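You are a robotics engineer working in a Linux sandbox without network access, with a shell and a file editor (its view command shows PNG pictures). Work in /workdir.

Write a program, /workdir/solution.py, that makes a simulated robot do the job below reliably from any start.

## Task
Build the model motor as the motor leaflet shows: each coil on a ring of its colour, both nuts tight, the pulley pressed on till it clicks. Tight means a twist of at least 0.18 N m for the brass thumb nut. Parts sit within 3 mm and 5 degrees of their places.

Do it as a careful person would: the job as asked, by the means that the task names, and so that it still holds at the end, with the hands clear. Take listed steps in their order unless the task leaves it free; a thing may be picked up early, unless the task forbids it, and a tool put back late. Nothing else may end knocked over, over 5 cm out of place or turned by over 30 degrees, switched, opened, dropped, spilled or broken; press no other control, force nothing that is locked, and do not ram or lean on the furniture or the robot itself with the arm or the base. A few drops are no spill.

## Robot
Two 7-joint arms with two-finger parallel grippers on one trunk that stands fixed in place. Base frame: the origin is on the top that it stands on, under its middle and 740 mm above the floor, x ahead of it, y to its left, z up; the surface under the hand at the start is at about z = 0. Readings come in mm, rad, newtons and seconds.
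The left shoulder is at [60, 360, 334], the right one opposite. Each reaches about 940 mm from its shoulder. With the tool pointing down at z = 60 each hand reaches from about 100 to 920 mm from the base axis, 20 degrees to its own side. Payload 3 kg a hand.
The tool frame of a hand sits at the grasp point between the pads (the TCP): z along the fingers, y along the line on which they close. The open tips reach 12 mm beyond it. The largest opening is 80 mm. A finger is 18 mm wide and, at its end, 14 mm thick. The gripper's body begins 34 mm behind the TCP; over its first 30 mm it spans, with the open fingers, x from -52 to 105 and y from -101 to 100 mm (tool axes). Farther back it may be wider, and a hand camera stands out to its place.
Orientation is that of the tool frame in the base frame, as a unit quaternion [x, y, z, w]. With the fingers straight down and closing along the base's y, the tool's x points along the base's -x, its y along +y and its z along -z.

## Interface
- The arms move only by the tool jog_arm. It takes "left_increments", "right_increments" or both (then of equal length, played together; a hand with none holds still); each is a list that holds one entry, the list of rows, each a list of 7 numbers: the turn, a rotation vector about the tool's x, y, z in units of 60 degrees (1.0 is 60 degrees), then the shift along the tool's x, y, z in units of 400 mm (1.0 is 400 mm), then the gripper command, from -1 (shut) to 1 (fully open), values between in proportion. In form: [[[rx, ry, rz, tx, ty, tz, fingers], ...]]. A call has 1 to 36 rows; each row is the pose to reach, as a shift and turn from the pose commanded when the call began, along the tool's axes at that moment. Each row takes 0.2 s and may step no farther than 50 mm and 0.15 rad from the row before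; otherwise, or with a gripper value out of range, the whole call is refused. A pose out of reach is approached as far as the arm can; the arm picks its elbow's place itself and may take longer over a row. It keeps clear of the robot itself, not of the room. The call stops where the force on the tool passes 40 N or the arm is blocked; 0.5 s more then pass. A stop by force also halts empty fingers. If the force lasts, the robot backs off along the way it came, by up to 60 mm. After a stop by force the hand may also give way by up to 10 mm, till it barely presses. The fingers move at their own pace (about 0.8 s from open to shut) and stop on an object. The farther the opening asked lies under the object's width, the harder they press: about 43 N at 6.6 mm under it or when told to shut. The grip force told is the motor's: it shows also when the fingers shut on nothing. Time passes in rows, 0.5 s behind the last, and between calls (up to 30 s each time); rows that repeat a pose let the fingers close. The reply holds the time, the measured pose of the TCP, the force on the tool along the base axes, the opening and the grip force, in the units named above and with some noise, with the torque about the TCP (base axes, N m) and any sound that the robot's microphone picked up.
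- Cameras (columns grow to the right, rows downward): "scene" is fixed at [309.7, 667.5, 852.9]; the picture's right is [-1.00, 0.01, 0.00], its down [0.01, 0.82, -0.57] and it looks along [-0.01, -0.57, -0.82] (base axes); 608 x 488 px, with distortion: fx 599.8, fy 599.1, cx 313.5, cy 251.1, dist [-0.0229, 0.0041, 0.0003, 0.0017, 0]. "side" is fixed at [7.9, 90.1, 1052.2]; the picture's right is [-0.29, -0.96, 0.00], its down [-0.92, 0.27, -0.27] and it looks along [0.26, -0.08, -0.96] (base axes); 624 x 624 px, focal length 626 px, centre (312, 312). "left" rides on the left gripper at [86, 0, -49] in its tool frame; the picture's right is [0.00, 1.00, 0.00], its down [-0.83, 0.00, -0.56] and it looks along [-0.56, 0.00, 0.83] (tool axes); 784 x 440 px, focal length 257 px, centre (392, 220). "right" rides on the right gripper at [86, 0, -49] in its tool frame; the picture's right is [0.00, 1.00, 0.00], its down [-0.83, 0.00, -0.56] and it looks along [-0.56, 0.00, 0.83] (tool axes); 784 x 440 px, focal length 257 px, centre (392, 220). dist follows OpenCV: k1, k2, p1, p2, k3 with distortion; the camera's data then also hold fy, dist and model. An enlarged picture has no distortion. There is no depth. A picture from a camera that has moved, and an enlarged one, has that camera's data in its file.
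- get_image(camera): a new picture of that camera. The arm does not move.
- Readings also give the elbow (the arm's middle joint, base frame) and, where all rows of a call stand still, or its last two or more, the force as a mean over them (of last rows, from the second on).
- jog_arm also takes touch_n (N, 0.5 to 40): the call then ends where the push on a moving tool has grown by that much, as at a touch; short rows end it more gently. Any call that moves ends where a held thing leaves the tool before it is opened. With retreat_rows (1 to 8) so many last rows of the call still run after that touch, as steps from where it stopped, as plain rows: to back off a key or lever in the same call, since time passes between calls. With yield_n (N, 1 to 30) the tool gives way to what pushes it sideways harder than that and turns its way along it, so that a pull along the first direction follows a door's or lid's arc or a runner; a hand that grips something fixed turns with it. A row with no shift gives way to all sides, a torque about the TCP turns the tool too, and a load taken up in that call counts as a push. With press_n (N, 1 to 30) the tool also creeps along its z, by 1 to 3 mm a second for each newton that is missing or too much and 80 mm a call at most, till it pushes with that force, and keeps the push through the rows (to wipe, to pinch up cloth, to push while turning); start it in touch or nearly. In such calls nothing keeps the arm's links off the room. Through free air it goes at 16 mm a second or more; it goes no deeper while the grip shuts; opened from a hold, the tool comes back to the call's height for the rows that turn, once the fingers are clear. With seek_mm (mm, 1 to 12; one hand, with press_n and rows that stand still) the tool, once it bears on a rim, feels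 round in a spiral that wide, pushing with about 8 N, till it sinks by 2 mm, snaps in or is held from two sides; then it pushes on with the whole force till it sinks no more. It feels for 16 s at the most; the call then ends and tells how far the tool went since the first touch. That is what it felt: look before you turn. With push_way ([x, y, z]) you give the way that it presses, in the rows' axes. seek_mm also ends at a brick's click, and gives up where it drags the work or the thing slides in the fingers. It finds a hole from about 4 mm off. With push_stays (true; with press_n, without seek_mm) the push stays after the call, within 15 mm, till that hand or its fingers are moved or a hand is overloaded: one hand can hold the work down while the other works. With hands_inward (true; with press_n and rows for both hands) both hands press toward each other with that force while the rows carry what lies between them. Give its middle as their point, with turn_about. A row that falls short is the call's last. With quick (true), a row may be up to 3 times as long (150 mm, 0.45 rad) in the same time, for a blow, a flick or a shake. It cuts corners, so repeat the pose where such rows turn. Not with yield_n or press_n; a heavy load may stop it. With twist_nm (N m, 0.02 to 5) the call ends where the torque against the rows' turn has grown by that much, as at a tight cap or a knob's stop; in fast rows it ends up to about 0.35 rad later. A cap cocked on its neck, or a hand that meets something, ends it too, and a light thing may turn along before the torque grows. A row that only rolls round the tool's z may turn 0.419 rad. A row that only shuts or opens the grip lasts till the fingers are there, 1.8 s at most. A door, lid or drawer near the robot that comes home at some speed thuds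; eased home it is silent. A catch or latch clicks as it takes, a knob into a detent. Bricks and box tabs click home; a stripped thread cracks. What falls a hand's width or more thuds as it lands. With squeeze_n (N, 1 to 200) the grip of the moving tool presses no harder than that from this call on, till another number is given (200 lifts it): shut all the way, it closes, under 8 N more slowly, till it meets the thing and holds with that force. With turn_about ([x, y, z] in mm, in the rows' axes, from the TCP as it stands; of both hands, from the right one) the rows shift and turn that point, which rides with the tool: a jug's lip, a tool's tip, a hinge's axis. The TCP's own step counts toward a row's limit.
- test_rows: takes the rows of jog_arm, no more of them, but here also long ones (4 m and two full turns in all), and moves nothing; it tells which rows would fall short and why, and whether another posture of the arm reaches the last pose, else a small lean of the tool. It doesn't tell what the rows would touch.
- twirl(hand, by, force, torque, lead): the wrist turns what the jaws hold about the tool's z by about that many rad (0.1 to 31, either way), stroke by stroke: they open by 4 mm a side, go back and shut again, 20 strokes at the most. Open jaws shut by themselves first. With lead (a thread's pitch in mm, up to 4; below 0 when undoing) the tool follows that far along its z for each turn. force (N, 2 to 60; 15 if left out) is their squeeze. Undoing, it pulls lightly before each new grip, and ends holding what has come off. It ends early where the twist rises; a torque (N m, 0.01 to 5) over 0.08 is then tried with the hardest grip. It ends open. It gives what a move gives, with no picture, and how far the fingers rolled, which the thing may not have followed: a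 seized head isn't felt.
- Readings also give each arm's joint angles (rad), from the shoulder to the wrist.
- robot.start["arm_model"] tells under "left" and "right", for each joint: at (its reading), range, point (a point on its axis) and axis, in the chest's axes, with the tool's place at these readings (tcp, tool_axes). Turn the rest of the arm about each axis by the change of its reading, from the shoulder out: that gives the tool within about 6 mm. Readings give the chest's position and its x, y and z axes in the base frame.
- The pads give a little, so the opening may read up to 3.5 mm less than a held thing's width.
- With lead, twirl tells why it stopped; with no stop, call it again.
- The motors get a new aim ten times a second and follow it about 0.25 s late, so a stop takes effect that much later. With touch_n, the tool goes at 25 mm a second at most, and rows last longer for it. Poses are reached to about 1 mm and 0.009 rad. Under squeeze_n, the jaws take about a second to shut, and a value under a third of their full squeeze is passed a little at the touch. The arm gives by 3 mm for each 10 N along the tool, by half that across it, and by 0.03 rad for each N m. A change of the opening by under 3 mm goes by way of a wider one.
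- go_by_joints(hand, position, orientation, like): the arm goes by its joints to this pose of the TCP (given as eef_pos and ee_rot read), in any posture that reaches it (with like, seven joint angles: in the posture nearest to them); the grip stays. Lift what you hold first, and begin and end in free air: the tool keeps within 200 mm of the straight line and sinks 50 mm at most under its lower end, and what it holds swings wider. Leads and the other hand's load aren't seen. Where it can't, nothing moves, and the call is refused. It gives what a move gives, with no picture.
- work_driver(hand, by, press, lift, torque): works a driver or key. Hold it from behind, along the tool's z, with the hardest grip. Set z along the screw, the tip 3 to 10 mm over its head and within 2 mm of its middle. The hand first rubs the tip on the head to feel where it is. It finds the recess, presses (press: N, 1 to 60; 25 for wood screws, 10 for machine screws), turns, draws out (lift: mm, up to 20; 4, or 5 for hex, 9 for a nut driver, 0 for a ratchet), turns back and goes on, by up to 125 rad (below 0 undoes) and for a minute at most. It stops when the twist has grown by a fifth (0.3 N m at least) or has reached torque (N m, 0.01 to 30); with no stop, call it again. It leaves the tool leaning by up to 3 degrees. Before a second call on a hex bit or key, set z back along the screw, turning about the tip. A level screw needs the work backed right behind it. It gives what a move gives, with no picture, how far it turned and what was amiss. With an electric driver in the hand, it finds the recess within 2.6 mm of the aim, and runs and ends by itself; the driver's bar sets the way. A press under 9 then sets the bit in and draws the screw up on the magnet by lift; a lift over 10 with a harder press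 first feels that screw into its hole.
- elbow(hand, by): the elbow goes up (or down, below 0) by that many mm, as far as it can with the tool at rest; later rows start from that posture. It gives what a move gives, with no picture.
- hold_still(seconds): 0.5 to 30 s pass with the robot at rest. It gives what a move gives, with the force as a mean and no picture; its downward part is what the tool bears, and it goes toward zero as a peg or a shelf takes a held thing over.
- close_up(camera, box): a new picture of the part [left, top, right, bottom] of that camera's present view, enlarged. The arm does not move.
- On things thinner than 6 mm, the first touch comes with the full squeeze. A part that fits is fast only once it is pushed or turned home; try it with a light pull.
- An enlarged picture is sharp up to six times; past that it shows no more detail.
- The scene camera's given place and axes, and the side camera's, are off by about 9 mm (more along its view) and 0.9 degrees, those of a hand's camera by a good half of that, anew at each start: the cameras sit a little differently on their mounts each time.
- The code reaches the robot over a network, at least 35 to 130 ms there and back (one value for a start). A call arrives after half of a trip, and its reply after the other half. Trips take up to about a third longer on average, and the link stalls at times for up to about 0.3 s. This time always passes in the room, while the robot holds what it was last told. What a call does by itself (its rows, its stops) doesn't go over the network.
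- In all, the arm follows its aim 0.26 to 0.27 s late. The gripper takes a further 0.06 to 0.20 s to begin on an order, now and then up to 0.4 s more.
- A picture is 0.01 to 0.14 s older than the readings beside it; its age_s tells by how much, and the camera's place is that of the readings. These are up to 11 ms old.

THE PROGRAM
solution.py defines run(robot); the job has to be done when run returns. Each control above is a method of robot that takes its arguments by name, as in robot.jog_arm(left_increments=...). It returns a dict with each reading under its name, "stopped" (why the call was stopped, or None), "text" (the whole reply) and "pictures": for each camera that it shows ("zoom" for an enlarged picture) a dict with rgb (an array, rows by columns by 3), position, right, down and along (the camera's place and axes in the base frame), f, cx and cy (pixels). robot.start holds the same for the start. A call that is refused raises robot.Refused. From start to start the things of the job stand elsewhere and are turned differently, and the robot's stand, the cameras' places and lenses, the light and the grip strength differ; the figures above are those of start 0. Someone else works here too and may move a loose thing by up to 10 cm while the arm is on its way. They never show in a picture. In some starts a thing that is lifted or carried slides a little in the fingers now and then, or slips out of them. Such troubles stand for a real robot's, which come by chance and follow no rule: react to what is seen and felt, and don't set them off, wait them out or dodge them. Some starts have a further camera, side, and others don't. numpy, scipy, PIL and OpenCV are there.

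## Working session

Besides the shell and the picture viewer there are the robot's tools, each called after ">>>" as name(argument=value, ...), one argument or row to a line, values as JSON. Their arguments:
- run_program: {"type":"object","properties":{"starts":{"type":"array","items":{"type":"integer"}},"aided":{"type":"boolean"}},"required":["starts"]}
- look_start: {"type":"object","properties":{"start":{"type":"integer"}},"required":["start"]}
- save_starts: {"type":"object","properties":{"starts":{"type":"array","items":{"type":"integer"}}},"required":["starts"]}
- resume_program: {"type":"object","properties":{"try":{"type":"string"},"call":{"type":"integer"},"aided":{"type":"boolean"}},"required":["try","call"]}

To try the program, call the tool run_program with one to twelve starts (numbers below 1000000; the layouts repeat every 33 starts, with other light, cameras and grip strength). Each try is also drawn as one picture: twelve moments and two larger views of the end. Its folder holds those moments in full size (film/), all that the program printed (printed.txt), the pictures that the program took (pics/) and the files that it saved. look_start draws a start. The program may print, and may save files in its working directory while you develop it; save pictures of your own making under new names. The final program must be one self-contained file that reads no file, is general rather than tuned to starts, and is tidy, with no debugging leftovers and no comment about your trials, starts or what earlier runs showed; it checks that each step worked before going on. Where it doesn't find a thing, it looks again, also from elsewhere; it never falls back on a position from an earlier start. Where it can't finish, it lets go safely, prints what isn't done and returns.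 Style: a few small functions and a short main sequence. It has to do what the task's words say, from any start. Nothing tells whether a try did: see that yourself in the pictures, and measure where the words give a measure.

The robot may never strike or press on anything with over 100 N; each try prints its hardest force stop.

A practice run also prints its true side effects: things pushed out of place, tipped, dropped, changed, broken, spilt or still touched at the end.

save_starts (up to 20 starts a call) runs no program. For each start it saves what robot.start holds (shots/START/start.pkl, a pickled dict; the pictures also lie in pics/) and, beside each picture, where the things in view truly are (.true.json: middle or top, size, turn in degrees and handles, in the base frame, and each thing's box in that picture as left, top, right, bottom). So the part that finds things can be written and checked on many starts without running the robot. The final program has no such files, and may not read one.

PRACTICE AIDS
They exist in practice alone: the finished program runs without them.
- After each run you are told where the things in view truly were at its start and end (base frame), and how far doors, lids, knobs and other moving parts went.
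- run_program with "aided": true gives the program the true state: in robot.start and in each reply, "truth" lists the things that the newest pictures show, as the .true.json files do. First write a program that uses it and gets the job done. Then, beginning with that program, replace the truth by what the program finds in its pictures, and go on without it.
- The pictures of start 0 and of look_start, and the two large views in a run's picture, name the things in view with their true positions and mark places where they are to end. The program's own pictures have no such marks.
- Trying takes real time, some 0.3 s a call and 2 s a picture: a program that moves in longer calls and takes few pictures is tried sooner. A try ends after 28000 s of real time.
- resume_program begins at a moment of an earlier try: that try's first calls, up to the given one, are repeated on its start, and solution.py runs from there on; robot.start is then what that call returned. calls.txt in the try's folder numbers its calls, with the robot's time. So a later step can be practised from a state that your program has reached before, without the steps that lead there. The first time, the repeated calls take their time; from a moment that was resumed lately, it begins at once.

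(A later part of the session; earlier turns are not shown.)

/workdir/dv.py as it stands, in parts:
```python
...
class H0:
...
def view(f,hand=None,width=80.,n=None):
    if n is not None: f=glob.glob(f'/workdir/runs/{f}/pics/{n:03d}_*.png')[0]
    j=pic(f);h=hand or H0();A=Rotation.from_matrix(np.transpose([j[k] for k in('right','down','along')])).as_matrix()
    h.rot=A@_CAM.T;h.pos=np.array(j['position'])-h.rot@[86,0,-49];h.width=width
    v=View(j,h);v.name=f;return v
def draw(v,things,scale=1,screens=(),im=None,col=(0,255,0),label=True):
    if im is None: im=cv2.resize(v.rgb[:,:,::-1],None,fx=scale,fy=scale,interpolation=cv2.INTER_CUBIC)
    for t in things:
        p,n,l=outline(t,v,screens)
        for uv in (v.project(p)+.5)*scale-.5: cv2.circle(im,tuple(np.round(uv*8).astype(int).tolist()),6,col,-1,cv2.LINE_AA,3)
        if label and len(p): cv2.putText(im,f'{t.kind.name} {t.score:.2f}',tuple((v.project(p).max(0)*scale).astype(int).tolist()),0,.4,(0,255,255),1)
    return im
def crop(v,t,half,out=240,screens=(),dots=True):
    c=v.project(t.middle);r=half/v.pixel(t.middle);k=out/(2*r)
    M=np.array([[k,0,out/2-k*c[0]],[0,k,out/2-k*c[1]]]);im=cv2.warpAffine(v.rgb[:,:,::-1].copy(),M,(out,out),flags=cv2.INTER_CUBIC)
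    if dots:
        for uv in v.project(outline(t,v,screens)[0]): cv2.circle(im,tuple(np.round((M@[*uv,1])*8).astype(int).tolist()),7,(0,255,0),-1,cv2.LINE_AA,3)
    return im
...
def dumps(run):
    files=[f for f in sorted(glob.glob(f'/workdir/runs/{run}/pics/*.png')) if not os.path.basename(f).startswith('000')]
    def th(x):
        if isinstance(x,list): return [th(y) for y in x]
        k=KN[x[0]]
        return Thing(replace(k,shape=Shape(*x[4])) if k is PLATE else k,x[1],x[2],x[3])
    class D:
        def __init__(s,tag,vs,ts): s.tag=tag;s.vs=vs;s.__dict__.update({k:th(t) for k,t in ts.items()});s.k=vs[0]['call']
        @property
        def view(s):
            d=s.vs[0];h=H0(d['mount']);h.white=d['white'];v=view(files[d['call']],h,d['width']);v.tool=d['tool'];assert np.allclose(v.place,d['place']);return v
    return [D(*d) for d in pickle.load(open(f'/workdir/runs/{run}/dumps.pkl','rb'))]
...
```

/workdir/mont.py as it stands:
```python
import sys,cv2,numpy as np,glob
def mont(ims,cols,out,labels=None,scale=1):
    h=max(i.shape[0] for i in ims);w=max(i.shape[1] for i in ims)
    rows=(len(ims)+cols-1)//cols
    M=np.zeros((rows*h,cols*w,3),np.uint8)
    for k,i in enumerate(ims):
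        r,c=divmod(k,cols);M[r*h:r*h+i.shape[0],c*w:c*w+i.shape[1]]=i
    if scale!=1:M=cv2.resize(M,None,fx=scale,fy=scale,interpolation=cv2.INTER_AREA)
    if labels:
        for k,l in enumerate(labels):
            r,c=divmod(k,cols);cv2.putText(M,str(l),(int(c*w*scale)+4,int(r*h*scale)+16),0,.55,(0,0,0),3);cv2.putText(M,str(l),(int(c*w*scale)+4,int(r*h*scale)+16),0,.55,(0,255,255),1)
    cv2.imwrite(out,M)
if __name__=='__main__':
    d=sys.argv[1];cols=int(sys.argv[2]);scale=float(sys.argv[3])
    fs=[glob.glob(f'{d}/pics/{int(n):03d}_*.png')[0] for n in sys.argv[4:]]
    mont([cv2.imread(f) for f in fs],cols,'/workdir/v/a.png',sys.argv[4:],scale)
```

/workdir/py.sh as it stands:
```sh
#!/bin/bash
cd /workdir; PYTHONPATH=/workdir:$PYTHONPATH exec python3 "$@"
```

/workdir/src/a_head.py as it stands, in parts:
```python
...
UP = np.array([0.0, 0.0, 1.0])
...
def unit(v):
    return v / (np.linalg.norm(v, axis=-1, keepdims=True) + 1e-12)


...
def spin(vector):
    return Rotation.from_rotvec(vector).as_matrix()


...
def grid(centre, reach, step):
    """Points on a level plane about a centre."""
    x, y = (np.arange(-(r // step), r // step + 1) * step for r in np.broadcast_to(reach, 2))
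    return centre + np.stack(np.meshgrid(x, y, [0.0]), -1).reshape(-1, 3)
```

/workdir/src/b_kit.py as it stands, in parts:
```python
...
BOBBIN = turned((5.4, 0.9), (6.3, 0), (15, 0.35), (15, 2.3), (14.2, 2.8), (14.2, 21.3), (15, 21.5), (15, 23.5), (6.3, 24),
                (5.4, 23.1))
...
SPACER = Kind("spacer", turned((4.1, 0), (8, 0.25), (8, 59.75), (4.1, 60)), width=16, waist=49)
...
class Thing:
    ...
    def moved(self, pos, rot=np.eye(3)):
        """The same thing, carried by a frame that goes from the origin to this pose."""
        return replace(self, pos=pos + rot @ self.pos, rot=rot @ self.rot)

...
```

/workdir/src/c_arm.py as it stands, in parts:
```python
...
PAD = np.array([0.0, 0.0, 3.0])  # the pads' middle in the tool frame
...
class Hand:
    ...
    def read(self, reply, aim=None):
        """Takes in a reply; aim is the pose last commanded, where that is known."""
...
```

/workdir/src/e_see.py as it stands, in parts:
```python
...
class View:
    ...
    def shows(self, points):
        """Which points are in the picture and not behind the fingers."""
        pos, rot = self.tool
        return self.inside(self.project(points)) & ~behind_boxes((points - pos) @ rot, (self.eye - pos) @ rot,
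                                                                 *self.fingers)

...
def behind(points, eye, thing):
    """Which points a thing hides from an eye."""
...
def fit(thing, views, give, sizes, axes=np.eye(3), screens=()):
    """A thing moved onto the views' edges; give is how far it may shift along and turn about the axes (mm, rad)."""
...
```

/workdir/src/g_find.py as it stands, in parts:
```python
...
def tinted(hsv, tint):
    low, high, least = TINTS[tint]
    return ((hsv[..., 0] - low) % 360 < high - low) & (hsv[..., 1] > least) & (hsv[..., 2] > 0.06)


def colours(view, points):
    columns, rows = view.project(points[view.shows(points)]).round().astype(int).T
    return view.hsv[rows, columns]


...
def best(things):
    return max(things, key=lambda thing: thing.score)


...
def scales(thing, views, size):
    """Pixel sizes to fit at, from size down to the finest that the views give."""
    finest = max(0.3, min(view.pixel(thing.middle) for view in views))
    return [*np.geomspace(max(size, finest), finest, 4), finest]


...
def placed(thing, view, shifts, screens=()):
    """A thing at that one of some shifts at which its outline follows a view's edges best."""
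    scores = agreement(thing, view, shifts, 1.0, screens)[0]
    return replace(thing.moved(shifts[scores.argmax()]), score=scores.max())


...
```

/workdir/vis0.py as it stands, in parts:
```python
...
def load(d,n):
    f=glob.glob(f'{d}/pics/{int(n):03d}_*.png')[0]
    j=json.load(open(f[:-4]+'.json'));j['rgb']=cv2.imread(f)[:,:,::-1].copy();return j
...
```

```bash
cd /workdir && cat > exp/t1.py <<'EOF'
from dv import *
D=[d for d in dumps('028_start170') if d.tag=='hand' and d.guess.kind is SPACER]
ims=[]
for d in D[1:3]:
    v=d.view
    ims.append(draw(v,[d.guess],1,label=False));ims.append(draw(v,d.found,1,label=False))
mont(ims,2,'/workdir/v/a.png',['guess','found']*2,0.8)
EOF
./py.sh exp/t1.py; cat > exp/t2.py <<'EOF'
from dv import *
def painted(thing, view, screens):
    points = grid(thing.middle, thing.kind.reach + 9, 1.2)
    points = points[view.shows(points)]
    far = points + 50 * unit(points - view.eye)
    near = points - 10 * unit(points - view.eye)
    cov = behind(far, view.eye, thing)
    for s in screens: cov &= ~behind(near, view.eye, s)
    hsv = colours(view, points[cov])
    return tinted(hsv, thing.kind.tints[0]).mean(), (tinted(hsv, thing.kind.tints[0])|tinted(hsv, "copper")).mean()
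for run in sorted(glob.glob('runs/02[58]_*')):
    run=run[5:]
    if not os.path.exists(f'runs/{run}/dumps.pkl'): continue
    out=[]
    for d in dumps(run):
        if d.tag=='sits' and d.guess.kind.small and d.found[0].score>0.35:
            a,b=painted(d.found[0],d.view,d.screens)
            out.append(f"{d.guess.kind.name[:3]}{'*' if len(d.vs)>1 else ''} {a:.2f}/{b:.2f}")
    print(run,', '.join(out))
EOF
./py.sh exp/t2.py
```

```text
025_start133 bus 0.84/0.92, red 0.73/0.99, red 0.63/0.91, yel 0.74/0.91, yel 0.73/0.98, blu 0.77/0.88, blu 0.48/0.86, bus 0.59/0.64
025_start138 bus 0.83/0.91, red 0.72/0.99, red 0.60/0.97, yel 0.72/0.98, yel 0.72/0.99, blu 0.57/0.88, blu 0.99/0.99
025_start140 bus 0.83/0.89, red 0.75/0.94, red 0.64/0.92, yel 0.79/0.92, yel 0.77/0.98, blu 0.80/0.88, blu 0.68/0.87, bus 0.57/0.61
025_start161 bus 0.87/0.92, red 0.68/0.98, red 0.88/1.00, yel 0.66/0.97, yel 0.70/0.96, blu 0.30/0.85, blu 0.58/0.89, bus 0.66/0.69
025_start163 bus 0.78/0.83, red 0.74/0.94, red 0.72/0.95, yel 0.68/0.93, yel 0.80/0.97, blu 0.75/0.87, blu 0.77/0.91
028_start170 bus 0.89/0.95, red 0.70/0.99, red 0.70/1.00, yel 0.79/0.98, yel* 0.65/0.65, blu 0.53/0.90, blu 0.56/0.91
028_start171 bus 0.85/0.92, red 0.72/0.99, red 0.48/1.00, yel 0.71/0.97, yel 0.73/0.99, blu 0.57/0.85, blu 0.68/0.91, bus 0.84/0.87, bus* 0.85/0.88Traceback (most recent call last):
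  File "/workdir/exp/t2.py", line 17, in <module>
    a,b=painted(d.found[0],d.view,d.screens)
                           ^^^^^^
  File "/workdir/dv.py", line 81, in view
    d=s.vs[0];h=H0(d['mount']);h.white=d['white'];v=view(files[d['call']],h,d['width']);v.tool=d['tool'];assert np.allclose(v.place,d['place']);return v
                                                                                                                ~~~~~~~~~~~^^^^^^^^^^^^^^^^^^^^
AssertionError
```

View /workdir/v/a.png

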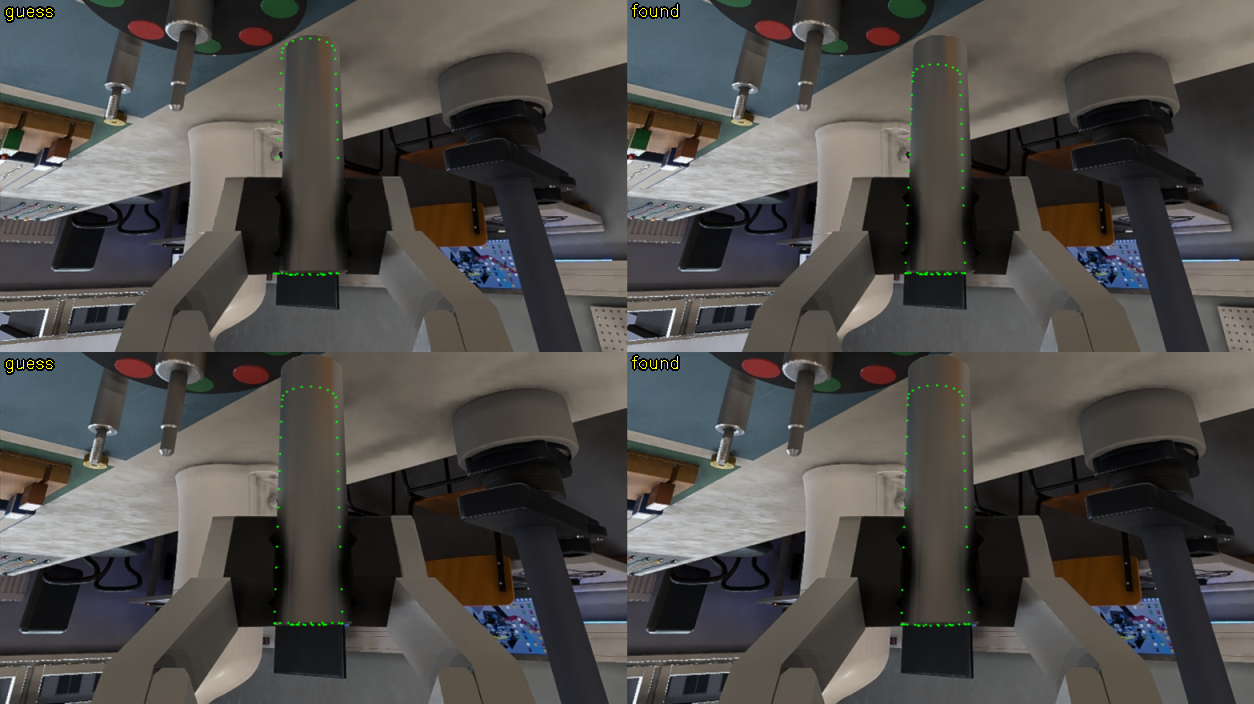

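```bash
cd /workdir && for r in runs/02[2-8]_*; do awk -v r=$r '/^=====/{k=$2 $3} /plan /{t=$0; sub(/.*tilt /,"",t); sub(/ .*/,"",t)} /in hand/{print r, k, "tilt", t, $0}' $r/log.txt; done | python3 -c "
import sys,re
import numpy as np
n=0
for l in sys.stdin:
    m=re.findall(r'\[([^\]]*)\]',l); d=np.array(m[0].split(),float); a=np.array(m[1].split(),float); n+=1
    if np.linalg.norm(d)>3 or abs(a).max()>4: print(l.strip()[5:150])
print(n)
"; grep -l "left the tool" runs/02*/log.txt; grep -h -B3 -A1 "left the tool\|slipped" runs/028_start187/log.txt runs/028_start185/log.txt | cut -c1-220
```

```text
022_start100 bluecoil tilt 48    in hand [1.8 0.2 1.9] [0.1 7.  0.1] 0.73 0.74 at [-17.2   0.2  21.9]
025_start133 bridge409 tilt 0    in hand [ -1.1   0.5 -12.1] [-0.   5.6 -0.4] 0.05 0.24 at [-2.2  0.5  1.5]
025_start133 nut747 tilt 0    in hand [-5.7 -0.2  4.1] [-0. -3. -0.] 0.53 0.71 at [-6.2 -0.2 21.3]
025_start133 nut775 tilt 0    in hand [-9.4 -0.1  5.7] [-0.1 -1.7 -0. ] 0.49 0.61 at [-8.4 -0.6 21.1]
025_start138 bluecoil tilt 48    in hand [-1.4  0.  -0.7] [ 0.  -5.1  0. ] 0.79 0.65 at [-20.3   0.   18.9]
028_start170 spacer399 tilt -30    in hand [-13.7   0.1   7.8] [-0.  -1.3  0. ] 0.26 0.56 at [10.   0.1 53.6]
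028_start184 yellowcoil tilt 48    in hand [-1.2  0.4 -1.8] [ 0.1 -5.2  0.1] 0.58 0.56 at [-20.9   0.4  18.8]
028_start184 yellowcoil tilt 48    in hand [0.8 0.4 2.7] [0.  6.1 0. ] 0.79 0.8 at [-20.    0.7  21.5]
028_start185 spacer405 tilt 0    in hand [ 2.5 -0.7 11.2] [ 0.6 11.8 -0.1] 0.25 0.41 at [ 2.7 -0.7 63.4]
028_start185 spacer405 tilt 0    in hand [-7.1 -0.1 10.9] [-0.2 -5.9  0. ] 0.51 0.61 at [-4.4 -0.8 74.4]
028_start185 bridge438 tilt 0    in hand [-0.2 -0.6  4. ] [ 0.2  0.8 -0.1] 0.58 0.77 at [-0.7 -0.6 17.1]
028_start196 spacer428 tilt -15    in hand [0.6 0.5 1.9] [-0.2 15.7  0.1] 0.3 0.4 at [13.7  0.5 51.4]
028_start196 spacer428 tilt -15    in hand [ 2.2  0.1 -2.7] [-0.2  2.6  0.1] 0.56 0.53 at [15.9  0.5 48.7]
028_start196 spacer428 tilt -15    in hand [ 2.5  0.8 -3.9] [ -0.4 -11.5   0.2] 0.45 0.61 at [18.4  1.4 44.8]
182
runs/020_start0/log.txt
runs/021_start20/log.txt
runs/025_start133/log.txt
runs/025_start138/log.txt
runs/028_start185/log.txt
runs/028_start187/log.txt
  #361 t432.8 jog_arm l [ -3.9   0.  -14.5] {'touch_n': 8} -> [498.9, -84.6, 38.7] F[-1.3, 0.7, 0.2] T-0.02 w22.3 g34.8  
  #362 t434.2 jog_arm l [-19.4   0.  -72.4]  -> [498.6, -85.2, 113.0] F[0.1, 0.1, 0.6] T0.0 w22.3 g35.1  
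  #364 t435.9 go_by_joints l   -> [498.7, -85.1, 199.3] F[0.4, -0.3, -0.9] T-0.03 w22.3 g34.8 dq 0.00 
  #365 t438.1 go_by_joints l   -> [434.9, -250.3, 199.5] F[-0.2, 0.2, -0.2] T0.04 w0.2 g23.4 dq 0.03 ['heard: thud', 'stopped (left hand): the held thing left the tool; the commanded pose is now the measured one']
TROUBLE it slipped out of the fingers
  #367 t439.7 jog_arm l [0. 0. 0.]  -> [434.9, -250.3, 199.4] F[0.2, -0.3, 0.0] T-0.02 w79.0 g0.1  
--
  #621 t740.4 go_by_joints l   -> [368.4, -417.0, 198.8] F[-1.3, -0.5, -0.7] T0.03 w22.3 g35.0 dq 0.03 
  #621 go_by_joints left REFUSED it found no way there; nothing moved [ 266. -419.   67.] [1.12, 1.12, 0.27, 1.07, -0.06, 0.79, -0.84]
  #623 t743.4 go_by_joints l   -> [400.8, -333.9, 175.7] F[-0.4, -0.3, 0.2] T-0.02 w0.0 g26.9 dq 0.00 ['heard: thud']
TROUBLE it slipped out of the fingers
  #625 t744.9 jog_arm l [0. 0. 0.]  -> [400.7, -334.0, 175.4] F[0.1, 0.0, -0.2] T-0.02 w80.0 g0.1  
--
  #716 t852.7 go_by_joints r   -> [458.9, -284.9, 259.8] F[-0.1, 1.1, -0.7] T0.05 w22.6 g35.2 dq 0.03 
  #717 t854.2 go_by_joints r   -> [478.7, -183.3, 260.0] F[-1.0, 0.1, -0.4] T0.02 w22.6 g35.3 dq 0.04 
  #718 t855.7 go_by_joints r   -> [498.9, -81.3, 260.5] F[0.5, 0.7, -0.1] T-0.02 w0.0 g24.3 dq 0.12 ['heard: thud']
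TROUBLE it slipped out of the fingers
  #719 t856.5 go_by_joints r   -> [498.8, -81.5, 260.4] F[-0.1, -0.3, -0.1] T-0.01 w0.0 g24.1 dq 0.54 ['stopped (right hand): the held thing left the tool; the commanded pose is now the measured one']
TROUBLE the arm met something on its way
--
  #500 t664.5 jog_arm l [0. 0. 0.]  -> [470.9, 349.8, 21.1] F[-0.3, 0.4, 0.4] T-0.02 w22.4 g31.9  
  #501 t665.8 jog_arm l [  0.   0. -15.] {'touch_n': 8} -> [470.7, 349.9, 35.9] F[-0.4, 0.2, 0.5] T0.01 w22.4 g32.4  
  #502 t667.2 jog_arm l [  0.   0. -75.]  -> [470.2, 350.5, 110.8] F[0.2, 0.9, 0.3] T-0.04 w22.4 g32.1  
  #504 t669.4 go_by_joints l   -> [389.1, 103.5, 146.3] F[-0.6, 0.4, 0.8] T0.01 w0.0 g24.1 dq 0.46 ['stopped (left hand): the held thing left the tool; the commanded pose is now the measured one']
TROUBLE it slipped out of the fingers
  #505 t671.0 jog_arm l [0. 0. 0.]  -> [390.1, 105.2, 146.7] F[-0.8, -0.7, -0.3] T0.01 w10.1 g0.0  
```

```bash
cd /workdir && ls runs/028_start184/pics | wc -l; ls runs/028_start184/pics | tail -3; ls runs/028_start196/pics | tail -2; grep -o "pic [0-9]*" runs/028_start184/log.txt | tail -1; cat > exp/t1.py <<'EOF'
from dv import *
ims=[];L=[]
for run in ('028_start170','028_start196','028_start184'):
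    for d in dumps(run):
        if d.tag=='sits' and len(d.vs)>1 and d.guess.shape is BOBBIN:
            try: v=d.view
            except Exception: continue
            ims.append(crop(v,d.found[0],45,300,d.screens));L.append(run[-3:]+f' {d.found[0].score:.2f}')
for run in ('028_start185','028_start196'):
    for d in dumps(run):
        if d.tag=='hand' and d.guess.kind is SPACER:
            v=d.view
            im=draw(v,[d.guess],1,label=False,col=(0,0,255));im=draw(v,d.found,1,label=False,im=im)
            ims.append(cv2.resize(im[:,172:612],(300,300)));L.append(run[-3:]+f' {d.found[0].score:.2f}')
mont(ims,5,'/workdir/v/a.png',L,1)
EOF
./py.sh exp/t1.py
```

```text
402
997_left.png
998_zoom.json
998_zoom.png
850_right.json
850_right.png
pic 196
```

View /workdir/v/a.png

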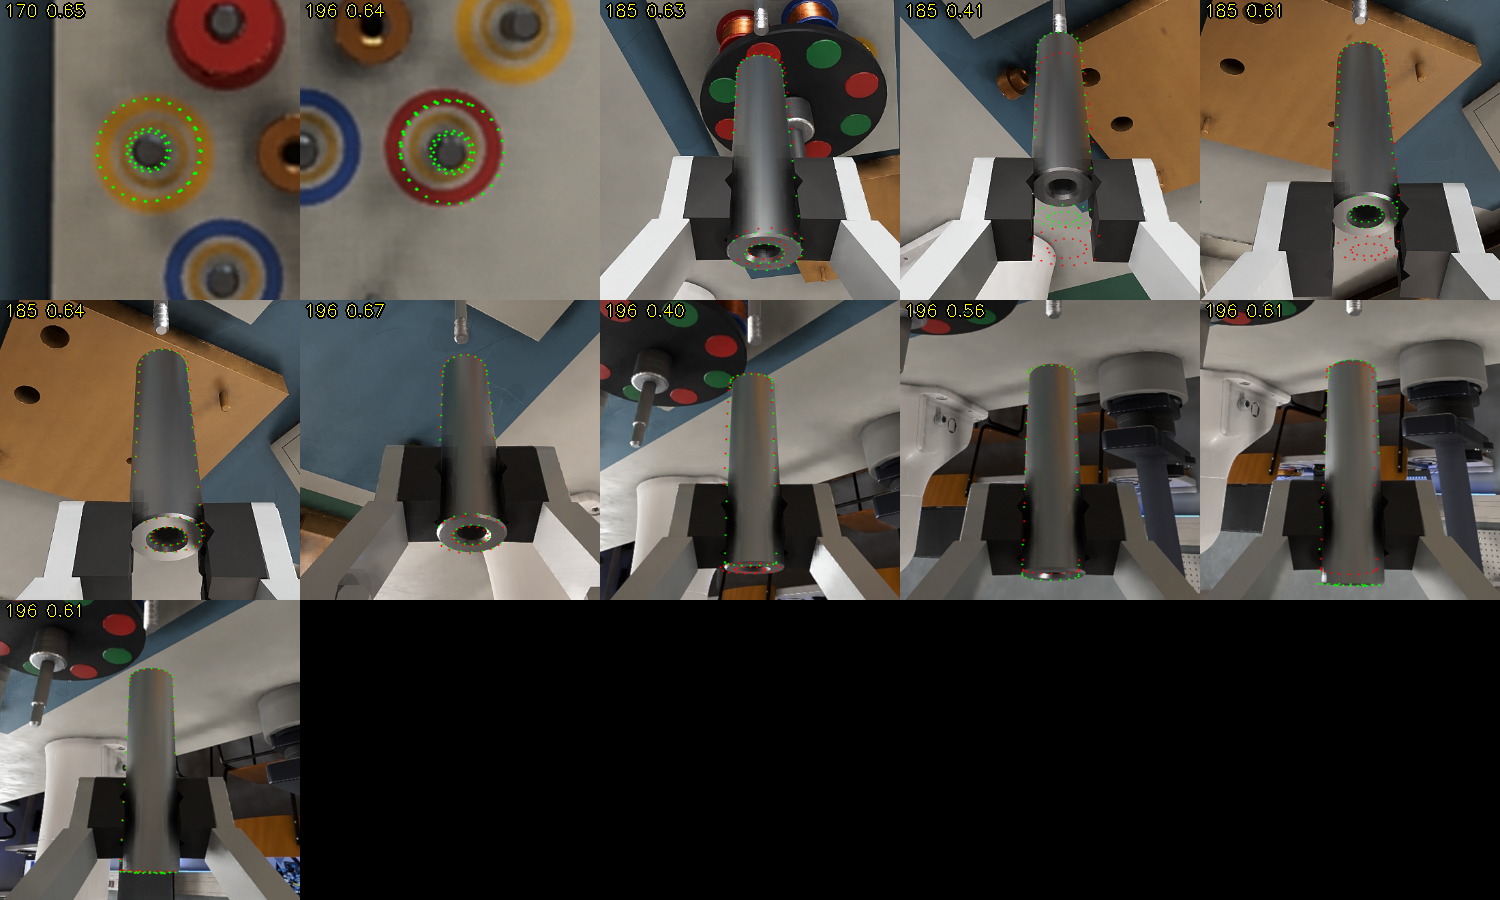

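```bash
cd /workdir && python3 - <<'EOF'
s=open('dv.py').read()
s=s.replace("""    files=[f for f in sorted(glob.glob(f'/workdir/runs/{run}/pics/*.png')) if not os.path.basename(f).startswith('000')]
    def th""","""    files=[f for f in sorted(glob.glob(f'/workdir/runs/{run}/pics/*.png'),key=lambda f:int(os.path.basename(f).split('_')[0])) if not os.path.basename(f).startswith('000')]
    def th""")
open('dv.py','w').write(s)
EOF
cat > exp/t3.py <<'EOF'
from dv import *
def slid(held, view):
    pos, rot = view.tool
    pad, axes = pos + rot @ PAD, np.c_[np.cross(rot[:, 1], UP), rot[:, 1], UP]
    found = []
    for swings, drops in (([0], [0]), ([0], range(-6, 26)), (np.linspace(-0.7, 0.7, 14), range(-6, 26, 2))):
        shifts = np.array(list(product((-1.5, 0, 1.5), (-1, 0, 1), drops))) @ axes.T * [1, 1, -1]
        guess = best(placed(held.moved(-pad).moved(pad, spin(rot[:, 1] * a)), view, shifts) for a in swings)
        found.append(fit(guess, [view], [0.5, 0.5, 1, 0.01, 0.03, 0.01], scales(held, [view], 1.0), axes))
    return found
rows={}
for run in sorted(glob.glob('runs/02[58]_*')):
    run=run[5:]
    if not os.path.exists(f'runs/{run}/dumps.pkl'): continue
    for d in dumps(run):
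        if d.tag=='hand':
            v=d.view;pos,rot=v.tool;axes=np.c_[np.cross(rot[:,1],UP),rot[:,1],UP]
            F=slid(d.guess,v);k=np.argmax([f.score-0.08*i for i,f in enumerate(F)])
            def desc(f): return np.r_[(f.pos-d.guess.pos)@axes, np.degrees(Rotation.from_matrix(f.rot@d.guess.rot.T).as_rotvec()@rot[:,1])].round(1)
            rows.setdefault(d.guess.kind.name.split()[-1],[]).append((*desc(d.found[0]),d.found[0].score,*desc(F[k]),F[k].score))
            if k or d.guess.kind is SPACER or F[k].score<0.5: print(run[-3:],d.guess.kind.name,'tilt',round(np.degrees(np.arcsin(rot[2,0]))),'old',desc(d.found[0]),round(d.found[0].score,2),'new',k,desc(F[k]),np.round([f.score for f in F],2))
for k,r in rows.items():
    r=np.array(r);print(k,len(r),np.median(r,0),'\n   ',np.percentile(abs(r-np.median(r,0)),80,axis=0))
EOF
./py.sh exp/t3.py
```

```text
133 spacer tilt 0 old [-0.2 -0.7  0.2  0.7] 0.69 new 0 [ 0.3 -0.7 -0.3  1.2] [0.68 0.67 0.7 ]
133 spacer tilt -15 old [-0.5 -0.4  0.3 -1.1] 0.72 new 0 [-0.2 -0.5 -0.  -0.4] [0.71 0.71 0.5 ]
133 bridge tilt 0 old [ 1.1  0.5 12.1  5.6] 0.24 new 2 [0.2 1.  7.3 9. ] [0.08 0.07 0.32]
138 red coil tilt -15 old [ 0.1  0.5 -1.1  1.9] 0.49 new 1 [ 0.6  0.6 -3.  -1.1] [0.49 0.68 0.68]
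138 spacer tilt 0 old [ 1.  -0.4  0.4 -1.1] 0.64 new 0 [ 0.9 -0.4  0.5 -1.2] [0.64 0.64 0.33]
138 spacer tilt 0 old [ 0.8  0.3 -0.4 -0.5] 0.63 new 0 [ 0.6  0.4 -0.1 -0.7] [0.62 0.59 0.62]
140 blue coil tilt 0 old [ 0.6 -0.3 -1.  -0.1] 0.76 new 1 [ 1.  -0.3 -1.2 -0.2] [0.66 0.76 0.76]
140 spacer tilt 0 old [ 0.  -0.2 -0.  -0.4] 0.68 new 0 [ 0.1 -0.2 -0.1 -0.3] [0.68 0.6  0.68]
140 spacer tilt -30 old [-0.  -0.1  0.2 -0.2] 0.7 new 0 [-0.1 -0.2  0.2 -0. ] [0.67 0.67 0.66]
161 yellow coil tilt 0 old [ 0.6  0.2 -0.7 -0.7] 0.73 new 1 [ 1.1  0.3 -1.1 -0.9] [0.62 0.73 0.68]
161 spacer tilt 0 old [-0.4 -0.8 -0.1 -0.3] 0.59 new 0 [-0.3 -0.8 -0.3 -0.1] [0.61 0.58 0.58]
161 spacer tilt 30 old [ 1.  -0.2 -0.3 -0.2] 0.56 new 0 [ 0.7 -0.2  0.3 -0.2] [0.57 0.51 0.49]
163 spacer tilt 0 old [ 0.1  0.1  0.2 -0.9] 0.72 new 0 [ 0.2  0.1  0.  -0.6] [0.72 0.68 0.62]
163 spacer tilt -15 old [-0.6  0.6 -0.1  0.8] 0.57 new 0 [ 0.   0.6 -0.2 -0.6] [0.6  0.6  0.61]
170 spacer tilt 0 old [ 0.3  0.2  0.  -0.7] 0.64 new 0 [ 0.3  0.2  0.  -0.7] [0.65 0.65 0.58]
170 spacer tilt -30 old [15.8  0.1  0.1 -1.3] 0.56 new 0 [-1.2  1.3 -0.3 -0.4] [0.7  0.7  0.59]
170 spacer tilt -29 old [-1.5 -0.3  0.2  1.6] 0.52 new 0 [ 1.4 -0.5  0.1  0.4] [0.55 0.55 0.27]
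170 spacer tilt 0 old [ 0.4 -0.1 -0.5  0.4] 0.45 new 0 [ 0.5 -1.2  0.  -0.5] [0.61 0.61 0.57]
171 spacer tilt 0 old [-0.3  0.2  0.4 -0.4] 0.59 new 0 [-0.2  0.2  0.2 -0.2] [0.59 0.5  0.54]
171 spacer tilt 0 old [ 0.4 -0.2  0.1 -0.5] 0.63 new 0 [ 1.  -0.4 -0.4  0.1] [0.59 0.59 0.52]
184 yellow coil tilt 53 old [-2.6  0.4 -0.9  6.1] 0.79 new 1 [-0.   0.4 -2.9 -0.3] [0.64 0.77 0.78]
184 spacer tilt 0 old [-0.2 -0.6  0.4 -0.2] 0.69 new 0 [ 0.3 -0.6 -0.5  1.6] [0.68 0.68 0.68]
184 spacer tilt 0 old [-0.1  0.2  0.5 -0.1] 0.7 new 0 [-0.   0.2  0.4 -0. ] [0.69 0.69 0.67]
185 spacer tilt 0 old [ 0.8 -0.6  0.4  0.2] 0.63 new 0 [ 0.9 -0.7  0.2  0.4] [0.64 0.48 0.58]
185 spacer tilt 0 old [ -2.5  -0.7 -11.2  11.8] 0.41 new 1 [  1.2  -1.1 -15.1   0.4] [0.24 0.57 0.42]
185 spacer tilt -12 old [ 9.2 -0.1 -9.3 -5.9] 0.61 new 0 [-0.6 -0.6  0.5 -1.3] [0.5  0.55 0.6 ]
185 spacer tilt -6 old [ 0.3 -0.3  0.  -0.2] 0.64 new 0 [ 0.1 -0.7  0.1 -0.2] [0.62 0.62 0.51]
185 bridge tilt 0 old [ 0.2 -0.6 -4.   0.8] 0.77 new 1 [ 0.2 -0.8 -4.   0.8] [0.51 0.76 0.69]
196 spacer tilt 0 old [ 0.4  0.5 -0.1 -0.8] 0.67 new 0 [ 0.4  0.6 -0.1 -0.7] [0.68 0.58 0.66]
196 spacer tilt -15 old [-0.1  0.5 -2.  15.7] 0.4 new 0 [-0.3  1.1  0.2 -1.6] [0.6  0.41 0.54]
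196 spacer tilt -31 old [-3.2  0.1  1.2  2.6] 0.56 new 0 [ 1.  -0.  -0.2  0.5] [0.52 0.52 0.55]
196 spacer tilt -33 old [ -4.2   0.8   1.9 -11.5] 0.61 new 0 [-1.5  1.  -0.4 -0.1] [0.51 0.51 0.39]
196 spacer tilt -22 old [-0.9 -0.   0.2  0.2] 0.61 new 0 [-0.9 -0.   0.2  1.2] [0.55 0.55 0.56]
bush 17 [-0.3   0.1   0.1  -0.2   0.69 -0.2   0.1   0.1  -0.3   0.69] 
    [1.24 0.7  0.6  0.48 0.06 1.16 0.98 0.5  0.38 0.06]
coil 61 [ 0.6   0.   -0.4  -0.6   0.75  0.3   0.   -0.1  -0.3   0.74] 
    [0.8  0.4  0.6  0.9  0.04 0.9  0.6  0.5  0.8  0.04]
rotor 10 [ 0.65  0.4   0.2  -0.3   0.66  0.6   0.45  0.2  -0.3   0.68] 
    [0.71 1.   0.22 0.22 0.04 0.64 0.97 0.22 0.22 0.04]
spacer 27 [ 0.   -0.1   0.1  -0.2   0.63  0.2  -0.2   0.   -0.2   0.62] 
    [1.4  0.6  0.58 1.66 0.09 0.8  0.8  0.4  0.94 0.08]
bridge 10 [ 0.1  -0.1  -0.25 -0.05  0.76  0.2  -0.15 -0.4   0.15  0.75] 
    [1.02 0.5  1.67 0.77 0.01 1.16 0.67 1.52 0.73 0.04]
nut 18 [ 0.7   0.    0.   -0.05  0.67  0.1  -0.05  0.1  -0.1   0.72] 
    [1.56 0.36 1.08 0.63 0.12 1.26 0.55 0.4  0.7  0.07]
pulley 6 [ 0.3   0.   -0.65 -0.25  0.64 -0.65  0.05 -0.1   0.15  0.7 ] 
    [0.7  0.5  0.35 0.25 0.06 0.75 0.55 0.4  0.15 0.02]
```

```bash
cd /workdir && sed -i "s/runs\/02\[58\]_\*/runs\/028_*/" exp/t2.py && ./py.sh exp/t2.py; grep -n "def overlap" -A12 src/g_find.py | head -3; cat exp/f1.py | head -30
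```

```text
028_start170 bus 0.89/0.95, red 0.70/0.99, red 0.70/1.00, yel 0.79/0.98, yel* 0.65/0.65, blu 0.53/0.90, blu 0.56/0.91
028_start171 bus 0.85/0.92, red 0.72/0.99, red 0.48/1.00, yel 0.71/0.97, yel 0.73/0.99, blu 0.57/0.85, blu 0.68/0.91, bus 0.84/0.87, bus* 0.85/0.88
028_start184 bus 0.85/0.91, red 0.64/0.98, red 0.90/1.00, yel 0.99/1.00, yel 0.74/0.97, blu 0.67/0.85, blu* 0.36/0.36, blu* 0.37/0.37, bus 0.68/0.72
028_start185 bus 0.80/0.89, red 0.70/0.98, red 0.71/0.99, yel 0.71/0.96, yel 0.42/0.77, blu 0.74/0.83, blu 0.64/0.90, bus 0.49/0.57
028_start187 
028_start196 bus 0.78/0.82, red 0.69/0.99, red* 0.34/0.34, red 0.74/1.00, yel 0.72/0.95, yel 0.82/0.99, blu 0.78/0.89, blu 0.78/0.90, bus 0.74/0.78, bus* 0.84/0.85
73:def overlap(thing, view):
74-    """How well a thing covers the patch of its tint, from 0 to 1."""
75-    points = grid(thing.middle, thing.kind.reach + 9, max(1.2, thing.kind.reach / 20))
# offline feasibility of grasps and placings
import sys;sys.path.insert(0,'/workdir')
from dv import *
K={k.name:k for k in PARTS}
def bench(s):
    C,st,lo=pickle.load(open(f'v/B{s}.pkl','rb'));b=Bench(Fake(s%33))
    b.motor=Thing(PLATE,np.array([*PLATES[s],.3]));b.stand=Thing(STAND,*st);b.loose=[Thing(K[n],p,r) for n,p,r in lo];b.surroundings=np.vstack([b.surroundings,C]);return b
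if __name__=='__main__':
  for s in map(int,sys.argv[1:]):
    b=bench(s);o=[];t=time.time()
    for step in leaflet(['yellow','blue','red']*2):
        pl=grasp_plans(b,step,False);bold=not pl
        if bold: pl=grasp_plans(b,step,True)
        if pl:
            p=pl[0];b.loose.remove(p.thing);tilt=np.degrees(np.arcsin(p.rot[2,0]))
            o.append(f"{step.kind.name[:3]}:{p.hand.side[0]}{tilt:.0f}/{p.cost:.0f}/{len(pl)}"+(f"BOLD{p.opening}" if bold else ""))
        else:
            o.append(f"{step.kind.name[:3]}:NONE");b.loose.remove([x for x in b.loose if x.kind is step.kind][0])
        b.add(step.kind,step.seat)
    print(s,round(time.time()-t),' '.join(o),flush=True)
```

```bash
cd /workdir && awk '/===== yellow coil 264/,/plan right/' runs/028_start184/log.txt | cut -c1-420; python3 - <<'EOF'
import pickle,numpy as np
np.set_printoptions(suppress=True,precision=2,linewidth=200)
s=pickle.load(open('/workdir/shots/0/start.pkl','rb'))
m=s['arm_model']['left']
for k in m: print(k,np.array(m[k]).tolist())
EOF
```

```text
===== yellow coil 264 wall 22:33:07
  #265 test l other posture 20 row 11: the arm would meet the robot's body
  #266 t303.3 jog_arm l [0. 0. 0.]  -> [360.1, 230.1, 93.5] F[0.3, 0.2, 0.6] T0.01 w39.8 g0.0  
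  #267 t305.3 go_by_joints l   -> [345.9, 353.0, 98.9] F[-0.4, 0.1, 0.5] T-0.02 w39.8 g0.0 dq 0.05 
  #268 t307.0 go_by_joints l   -> [333.0, 474.8, 105.0] F[-0.3, -0.3, -0.2] T0.01 w39.8 g0.0 dq 0.06 
  #269 t308.9 go_by_joints l   -> [184.1, 603.1, 94.4] F[0.2, 1.4, 0.0] T0.01 w39.8 g0.0 dq 0.15 
  #270 t310.9 go_by_joints l   -> [82.1, 503.1, 116.7] F[0.7, -0.4, -1.1] T-0.04 w39.8 g0.2 dq 0.05 
   plan left  tilt -15 cost 62 open 40.0 [ 81.9 501.4  12. ]
  #272 t313.7 jog_arm l [12.9  0.  48.3] {'touch_n': 8} -> [82.1, 501.7, 66.5] F[0.2, -0.4, -0.8] T0.0 w39.8 g0.1  
  #273 close_up l {'box': [262, 153, 522, 299]} pic 64 
   close look yellow coil [-1. -1. -0.] 0 0.9
  #274 t315.1 go_by_joints l   -> [81.3, 501.2, 51.3] F[0.0, 0.6, 0.2] T0.03 w39.8 g0.1 dq 0.12 
  #275 t316.8 jog_arm l [ 6.5  0.  24.1] {'touch_n': 8} -> [81.4, 502.2, 27.1] F[-0.4, -0.3, 0.0] T0.01 w39.8 g0.0  
  #276 t317.8 jog_arm l [0. 0. 0.]  -> [81.5, 502.1, 27.3] F[0.1, 0.0, 0.5] T0.01 w29.5 g21.2  
  #277 t319.0 jog_arm l [ -3.9   0.  -14.5] {'touch_n': 8} -> [81.7, 501.8, 42.6] F[0.1, -0.9, -0.7] T0.0 w29.5 g21.0  
  #278 t320.5 jog_arm l [-19.4   0.  -72.4]  -> [81.1, 503.1, 116.5] F[-0.4, -0.2, -0.3] T-0.01 w29.5 g20.9  
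  #279 test l other posture 19 row 2: the arm would meet the robot's body
  #279 go_by_joints left REFUSED it found no way there; nothing moved [172. 589. 114.] [-2.13, -0.87, 1.48, 2.95, 1.01, 0.97, 1.9]
  #280 test l other posture 17 row 2: the arm would meet the robot's body
  #280 go_by_joints left REFUSED it found no way there; nothing moved [172. 580. 121.] [-2.05, -0.9, 1.43, 2.98, 1.0, 1.0, 1.9]
  #281 test l other posture 9 row 1: the arm would meet the robot's body
   poor route left [ 81.1 503.1 116.5] [269.3 231.4  95.3] 6.582879485598831 [np.float64(-21.245000108323524), np.float64(-21.47245661657911), np.float64(-20.22814380555809), np.float64(-21.245000108323524), np.float64(-21.245000108323524), np.float64(-21.245000108323524), np.float64(-21.245000108323524), np.float64(-21.245000108323524), np.float64(-21.245000108323524), np.float64(-21.245000108323524), np.float64(-21
  #282 test l other posture 19 row 1: the arm would meet the robot's body
  #282 go_by_joints left REFUSED it found no way there; nothing moved [210. 591. 154.] [-1.83, -0.89, 1.29, 2.97, 0.84, 0.9, 1.5]
  #283 test l other posture 19 row 1: the arm would meet the robot's body
  #283 go_by_joints left REFUSED it found no way there; nothing moved [229. 554. 127.] [-1.79, -0.88, 1.41, 2.97, 0.95, 0.95, 1.78]
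  #284 test l other posture 19 row 1: the arm would meet the robot's body
  #285 t331.6 go_by_joints l   -> [204.3, 531.2, 134.6] F[-0.5, -0.6, -0.9] T0.0 w29.5 g21.7 dq 0.01 
  #286 t333.6 go_by_joints l   -> [326.5, 559.0, 152.0] F[-0.4, 0.6, -0.7] T-0.02 w29.5 g21.1 dq 0.02 
  #287 t335.5 go_by_joints l   -> [381.4, 398.7, 155.7] F[-0.2, -0.8, 0.0] T0.01 w29.5 g20.8 dq 0.05 
  #288 t337.0 go_by_joints l   -> [356.4, 255.9, 158.3] F[-0.4, -0.3, -0.7] T0.01 w29.5 g21.6 dq 0.07 
  #289 t339.7 go_by_joints l   -> [429.2, 74.2, 179.1] F[0.4, -0.1, -0.4] T-0.02 w29.5 g21.3 dq 0.02 
  #290 t341.9 go_by_joints l   -> [501.8, -108.1, 199.7] F[0.1, -0.7, -0.3] T0.02 w29.5 g21.1 dq 0.02 
  #291 t343.0 go_by_joints l   -> [500.8, -107.9, 107.8] F[-1.1, 0.3, -0.8] T0.03 w29.5 g21.1 dq 0.03 
  #293 t347.0 jog_arm l [20.7  0.  77.3] {'touch_n': 4} -> [501.8, -107.5, 27.6] F[-0.3, 1.2, -1.4] T0.0 w29.5 g21.1  
  #294 t348.1 jog_arm l [0. 0. 0.]  -> [501.8, -107.5, 27.7] F[-0.2, 0.8, 0.1] T0.04 w40.1 g0.0  
  #295 t349.2 jog_arm l [-10.4   0.  -38.6]  -> [502.9, -107.0, 67.7] F[-0.4, 0.5, 0.0] T0.02 w40.1 g0.1  
  #296 close_up l {'box': [265, 156, 519, 299]} pic 65 
   close look yellow coil [0.2 0.4 0. ] 0 0.84
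  #297 t350.6 jog_arm l [-10.4   0.  -38.6]  -> [499.9, -107.2, 108.1] F[-0.1, -0.1, -0.5] T0.01 w40.1 g0.0  
  #298 t355.6 go_by_joints l   -> [500.2, -107.3, 340.5] F[0.3, -0.1, -0.4] T-0.02 w40.1 g0.0 dq 0.01 
  #299 t357.6 go_by_joints l   -> [486.0, 158.0, 350.4] F[-0.4, -0.3, -0.3] T0.01 w40.1 g0.1 dq 0.01 
  #300 t359.9 go_by_joints l   -> [472.2, 420.4, 359.8] F[0.0, 0.4, -0.2] T-0.01 w40.1 g0.1 dq 0.04 
  #301 t361.4 go_by_joints l   -> [351.1, 624.3, 369.5] F[-0.5, 0.4, 0.7] T0.01 w40.1 g0.1 dq 0.01 
  #302 t363.7 go_by_joints l   -> [150.8, 750.1, 380.6] F[0.3, -0.9, 0.6] T-0.01 w40.1 g0.0 dq 0.01 
  #304 t365.6 jog_arm r [0. 0. 0.]  -> [149.9, -749.8, 379.6] F[0.1, -0.2, 0.0] T-0.04 w39.8 g0.1  
  #305 t367.6 go_by_joints r   -> [297.1, -635.7, 369.8] F[0.2, 0.2, -0.2] T0.02 w39.8 g0.1 dq 0.01 
  #306 t369.3 go_by_joints r   -> [415.9, -496.7, 360.0] F[-0.9, 0.0, 0.3] T0.02 w39.8 g0.0 dq 0.01 
  #307 t371.0 go_by_joints r   -> [458.1, -302.3, 349.7] F[-0.2, -0.5, 0.5] T0.01 w39.8 g0.0 dq 0.00 
  #308 t372.6 go_by_joints r   -> [500.5, -107.5, 339.6] F[0.1, 0.1, -0.3] T0.02 w39.8 g0.1 dq 0.03 
  #309 t374.2 go_by_joints r   -> [500.5, -108.2, 114.1] F[0.3, -0.5, 0.0] T-0.02 w39.8 g0.0 dq 0.05 
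   plan right  tilt 0 cost 15 open 40.0 [ 500.5 -108.    12. ]
at [0.14312, -0.22323, 0.13352, 2.40594, 0.03595, 0.95731, 0.25272]
range [[-2.86234, 2.86234], [-1.72788, 1.72788], [-2.86234, 2.86234], [0.10472, 3.03687], [-2.86234, 2.86234], [-0.57596, 3.12414], [-3.64774, 2.07694]]
point [[60.0, 360.0, 0.0], [60.0, 360.0, 0.0], [-9.2, 370.0, 308.2], [68.1, 347.7, 326.3], [417.3, 254.5, 172.6], [417.3, 254.5, 172.6], [502.5, 232.5, 65.6]]
axis [[0.0, 0.0, -1.0], [0.1427, 0.9898, 0.0], [0.2191, -0.0316, -0.9752], [0.2699, 0.9624, 0.0295], [-0.7917, 0.2044, 0.5757], [0.25, 0.9682, 0.0], [0.0001, -0.0001, 1.0]]
slides [False, False, False, False, False, False, False]
tcp [502.5, 232.5, -34.4]
tool_axes [[-1.0, 0.0, 0.0001], [0.0, 1.0, 0.0001], [-0.0001, 0.0001, -1.0]]
```

```bash
cd /workdir && awk '/===== nut 649/,0' runs/028_start184/log.txt | grep -v "close_up\|get_image" | cut -c1-330 | awk '/TROUBLE/{n++} n==0 || n==3' | tail -42
```

```text
  #934 t1320.2 go_by_joints r   -> [292.1, -276.1, 388.8] F[-0.1, -0.2, -0.2] T-0.03 w80.0 g0.0 dq 0.02 
  #935 t1322.0 go_by_joints r   -> [220.1, -136.2, 390.7] F[-0.1, 0.0, -0.4] T0.0 w80.0 g0.0 dq 0.03 
  #940 t1324.0 go_by_joints r   -> [339.4, -36.5, 391.0] F[0.2, 0.1, -0.3] T-0.02 w80.0 g0.0 dq 0.04 
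  #945 t1326.5 go_by_joints r   -> [260.5, 63.1, 392.1] F[0.8, 0.5, 0.1] T0.02 w80.0 g0.1 dq 0.10 
   sits [-0.2  0.3 -5.2] 1.0 0.13
  #950 t1339.8 jog_arm r [0. 0. 0.]  -> [260.5, 63.1, 391.9] F[-0.1, 1.1, 0.2] T0.0 w36.2 g0.1  
  #951 t1341.1 go_by_joints r   -> [370.1, 62.7, 391.5] F[-0.2, 0.6, 0.6] T-0.01 w36.2 g0.1 dq 0.02 
  #952 t1342.9 go_by_joints r   -> [370.0, 173.2, 271.3] F[0.3, 0.3, -0.6] T-0.01 w36.2 g0.1 dq 0.03 
  #953 t1344.3 go_by_joints r   -> [370.3, 284.2, 150.1] F[0.0, 0.9, 0.4] T0.02 w36.2 g0.1 dq 0.03 
  #954 t1345.8 go_by_joints r   -> [179.8, 283.8, 109.5] F[0.5, 0.2, 0.9] T0.04 w36.2 g0.1 dq 0.01 
  #955 test r NO CLEAR 3 row 1: the arm would meet the robot's body
  #956 t1348.0 go_by_joints r   -> [370.0, 283.6, 260.3] F[-0.1, 0.1, -0.8] T0.02 w36.2 g0.1 dq 0.01 
  #957 t1350.2 go_by_joints r   -> [424.4, -29.2, 290.3] F[1.2, 0.3, 0.0] T-0.01 w36.2 g0.1 dq 0.01 
  #958 t1352.0 go_by_joints r   -> [480.0, -341.6, 319.9] F[-0.1, 0.2, -0.2] T-0.03 w36.2 g0.1 dq 0.00 
  #959 t1353.8 go_by_joints r   -> [375.2, -593.3, 349.7] F[0.3, 0.7, 1.3] T0.03 w36.2 g0.1 dq 0.00 
  #960 t1355.5 go_by_joints r   -> [149.6, -749.8, 379.9] F[0.5, 0.4, -1.2] T0.01 w36.2 g0.0 dq 0.00 
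  #961 test l other posture 14 row 6: joint 2, 4 at its end (1 is at the shoulder)
  #962 t1357.0 jog_arm l [0. 0. 0.]  -> [149.9, 749.7, 379.7] F[-0.3, -1.0, 0.5] T-0.02 w35.6 g0.0  
  #963 t1359.3 go_by_joints l   -> [260.0, 627.4, 311.8] F[0.7, -0.1, -0.1] T-0.03 w35.6 g0.0 dq 0.03 
  #964 t1360.9 go_by_joints l   -> [369.0, 506.3, 244.4] F[-0.3, 0.4, -0.3] T-0.06 w35.6 g0.0 dq 0.00 
  #965 t1362.4 go_by_joints l   -> [371.2, 373.3, 177.1] F[-0.8, 0.4, 0.1] T-0.03 w35.6 g0.1 dq 0.03 
  #966 t1363.6 go_by_joints l   -> [325.4, 312.4, 143.6] F[0.0, -0.2, 0.7] T0.01 w35.6 g0.1 dq 0.03 
  #967 t1366.9 go_by_joints l   -> [179.8, 284.4, 108.9] F[-0.6, -0.2, -0.1] T0.02 w35.6 g0.0 dq 0.01 
  #968 test l NO CLEAR 3 row 1: the arm would meet the robot's body
   poor route left [179.8 284.4 108.9] [150. 750. 380.] 4.196998200331628 [np.float64(0.8630927536001991), np.float64(0.8630927536001991), np.float64(0.8630927536001991), np.float64(0.8630927536001991), np.float64(0.8630927536001991), np.float64(0.8630927536001991), np.float64(0.8630927536001991), np.float64(0.8630927536001991),
  #969 t1400.4 go_by_joints l   -> [342.6, 313.0, 143.0] F[1.0, 0.7, -0.7] T-0.01 w35.6 g0.1 dq 0.03 
  #970 t1401.9 go_by_joints l   -> [365.1, 381.8, 176.8] F[0.1, -1.2, -0.5] T0.03 w35.6 g0.1 dq 0.03 
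  #971 t1403.9 go_by_joints l   -> [367.6, 507.9, 244.4] F[-0.7, 0.3, 0.4] T0.0 w35.6 g0.1 dq 0.03 
  #972 t1406.0 go_by_joints l   -> [258.5, 629.4, 312.3] F[-0.5, -0.5, 0.1] T0.01 w35.6 g0.0 dq 0.06 
  #973 t1408.5 go_by_joints l   -> [150.3, 749.6, 380.2] F[0.9, 0.7, -0.6] T0.0 w35.6 g0.1 dq 0.01 
  #974 test r NO CLEAR 28 row 8: joint 2, 4 at its end (1 is at the shoulder)
  #975 test l NO CLEAR 16 row 7: joint 2, 4 at its end (1 is at the shoulder)
  #976 test l NO CLEAR 15 row 6: joint 2, 4 at its end (1 is at the shoulder)
  #977 test r other posture 27 row 7: the arm would meet the robot's body
  #978 t1410.1 jog_arm r [0. 0. 0.]  -> [150.2, -750.2, 379.7] F[-1.0, 0.3, -0.4] T-0.04 w59.2 g0.2  
  #979 t1412.9 go_by_joints r   -> [373.5, -601.7, 349.6] F[0.3, -0.9, -0.2] T-0.02 w59.2 g0.1 dq 0.01 
  #980 t1415.5 go_by_joints r   -> [486.3, -352.7, 319.8] F[0.2, 0.5, -0.3] T-0.01 w59.2 g0.1 dq 0.01 
  #981 t1417.3 go_by_joints r   -> [427.8, -40.5, 289.6] F[0.6, -0.4, 0.3] T0.0 w59.2 g0.1 dq 0.14 
  #982 t1418.9 go_by_joints r   -> [398.8, 114.8, 275.1] F[0.1, -0.2, -1.6] T-0.02 w59.2 g0.1 dq 0.03 
  #983 t1421.1 go_by_joints r   -> [369.6, 270.6, 260.0] F[-0.2, 0.3, 0.1] T-0.03 w59.2 g0.0 dq 0.01 
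  #983 go_by_joints right REFUSED it found no way there; nothing moved [184. 271.  70.] [1.25, 0.78, 0.01, 1.59, 0.51, 1.09, 0.77]
  #984 test r NO CLEAR 15 row 15: the arm would meet the robot's body
```

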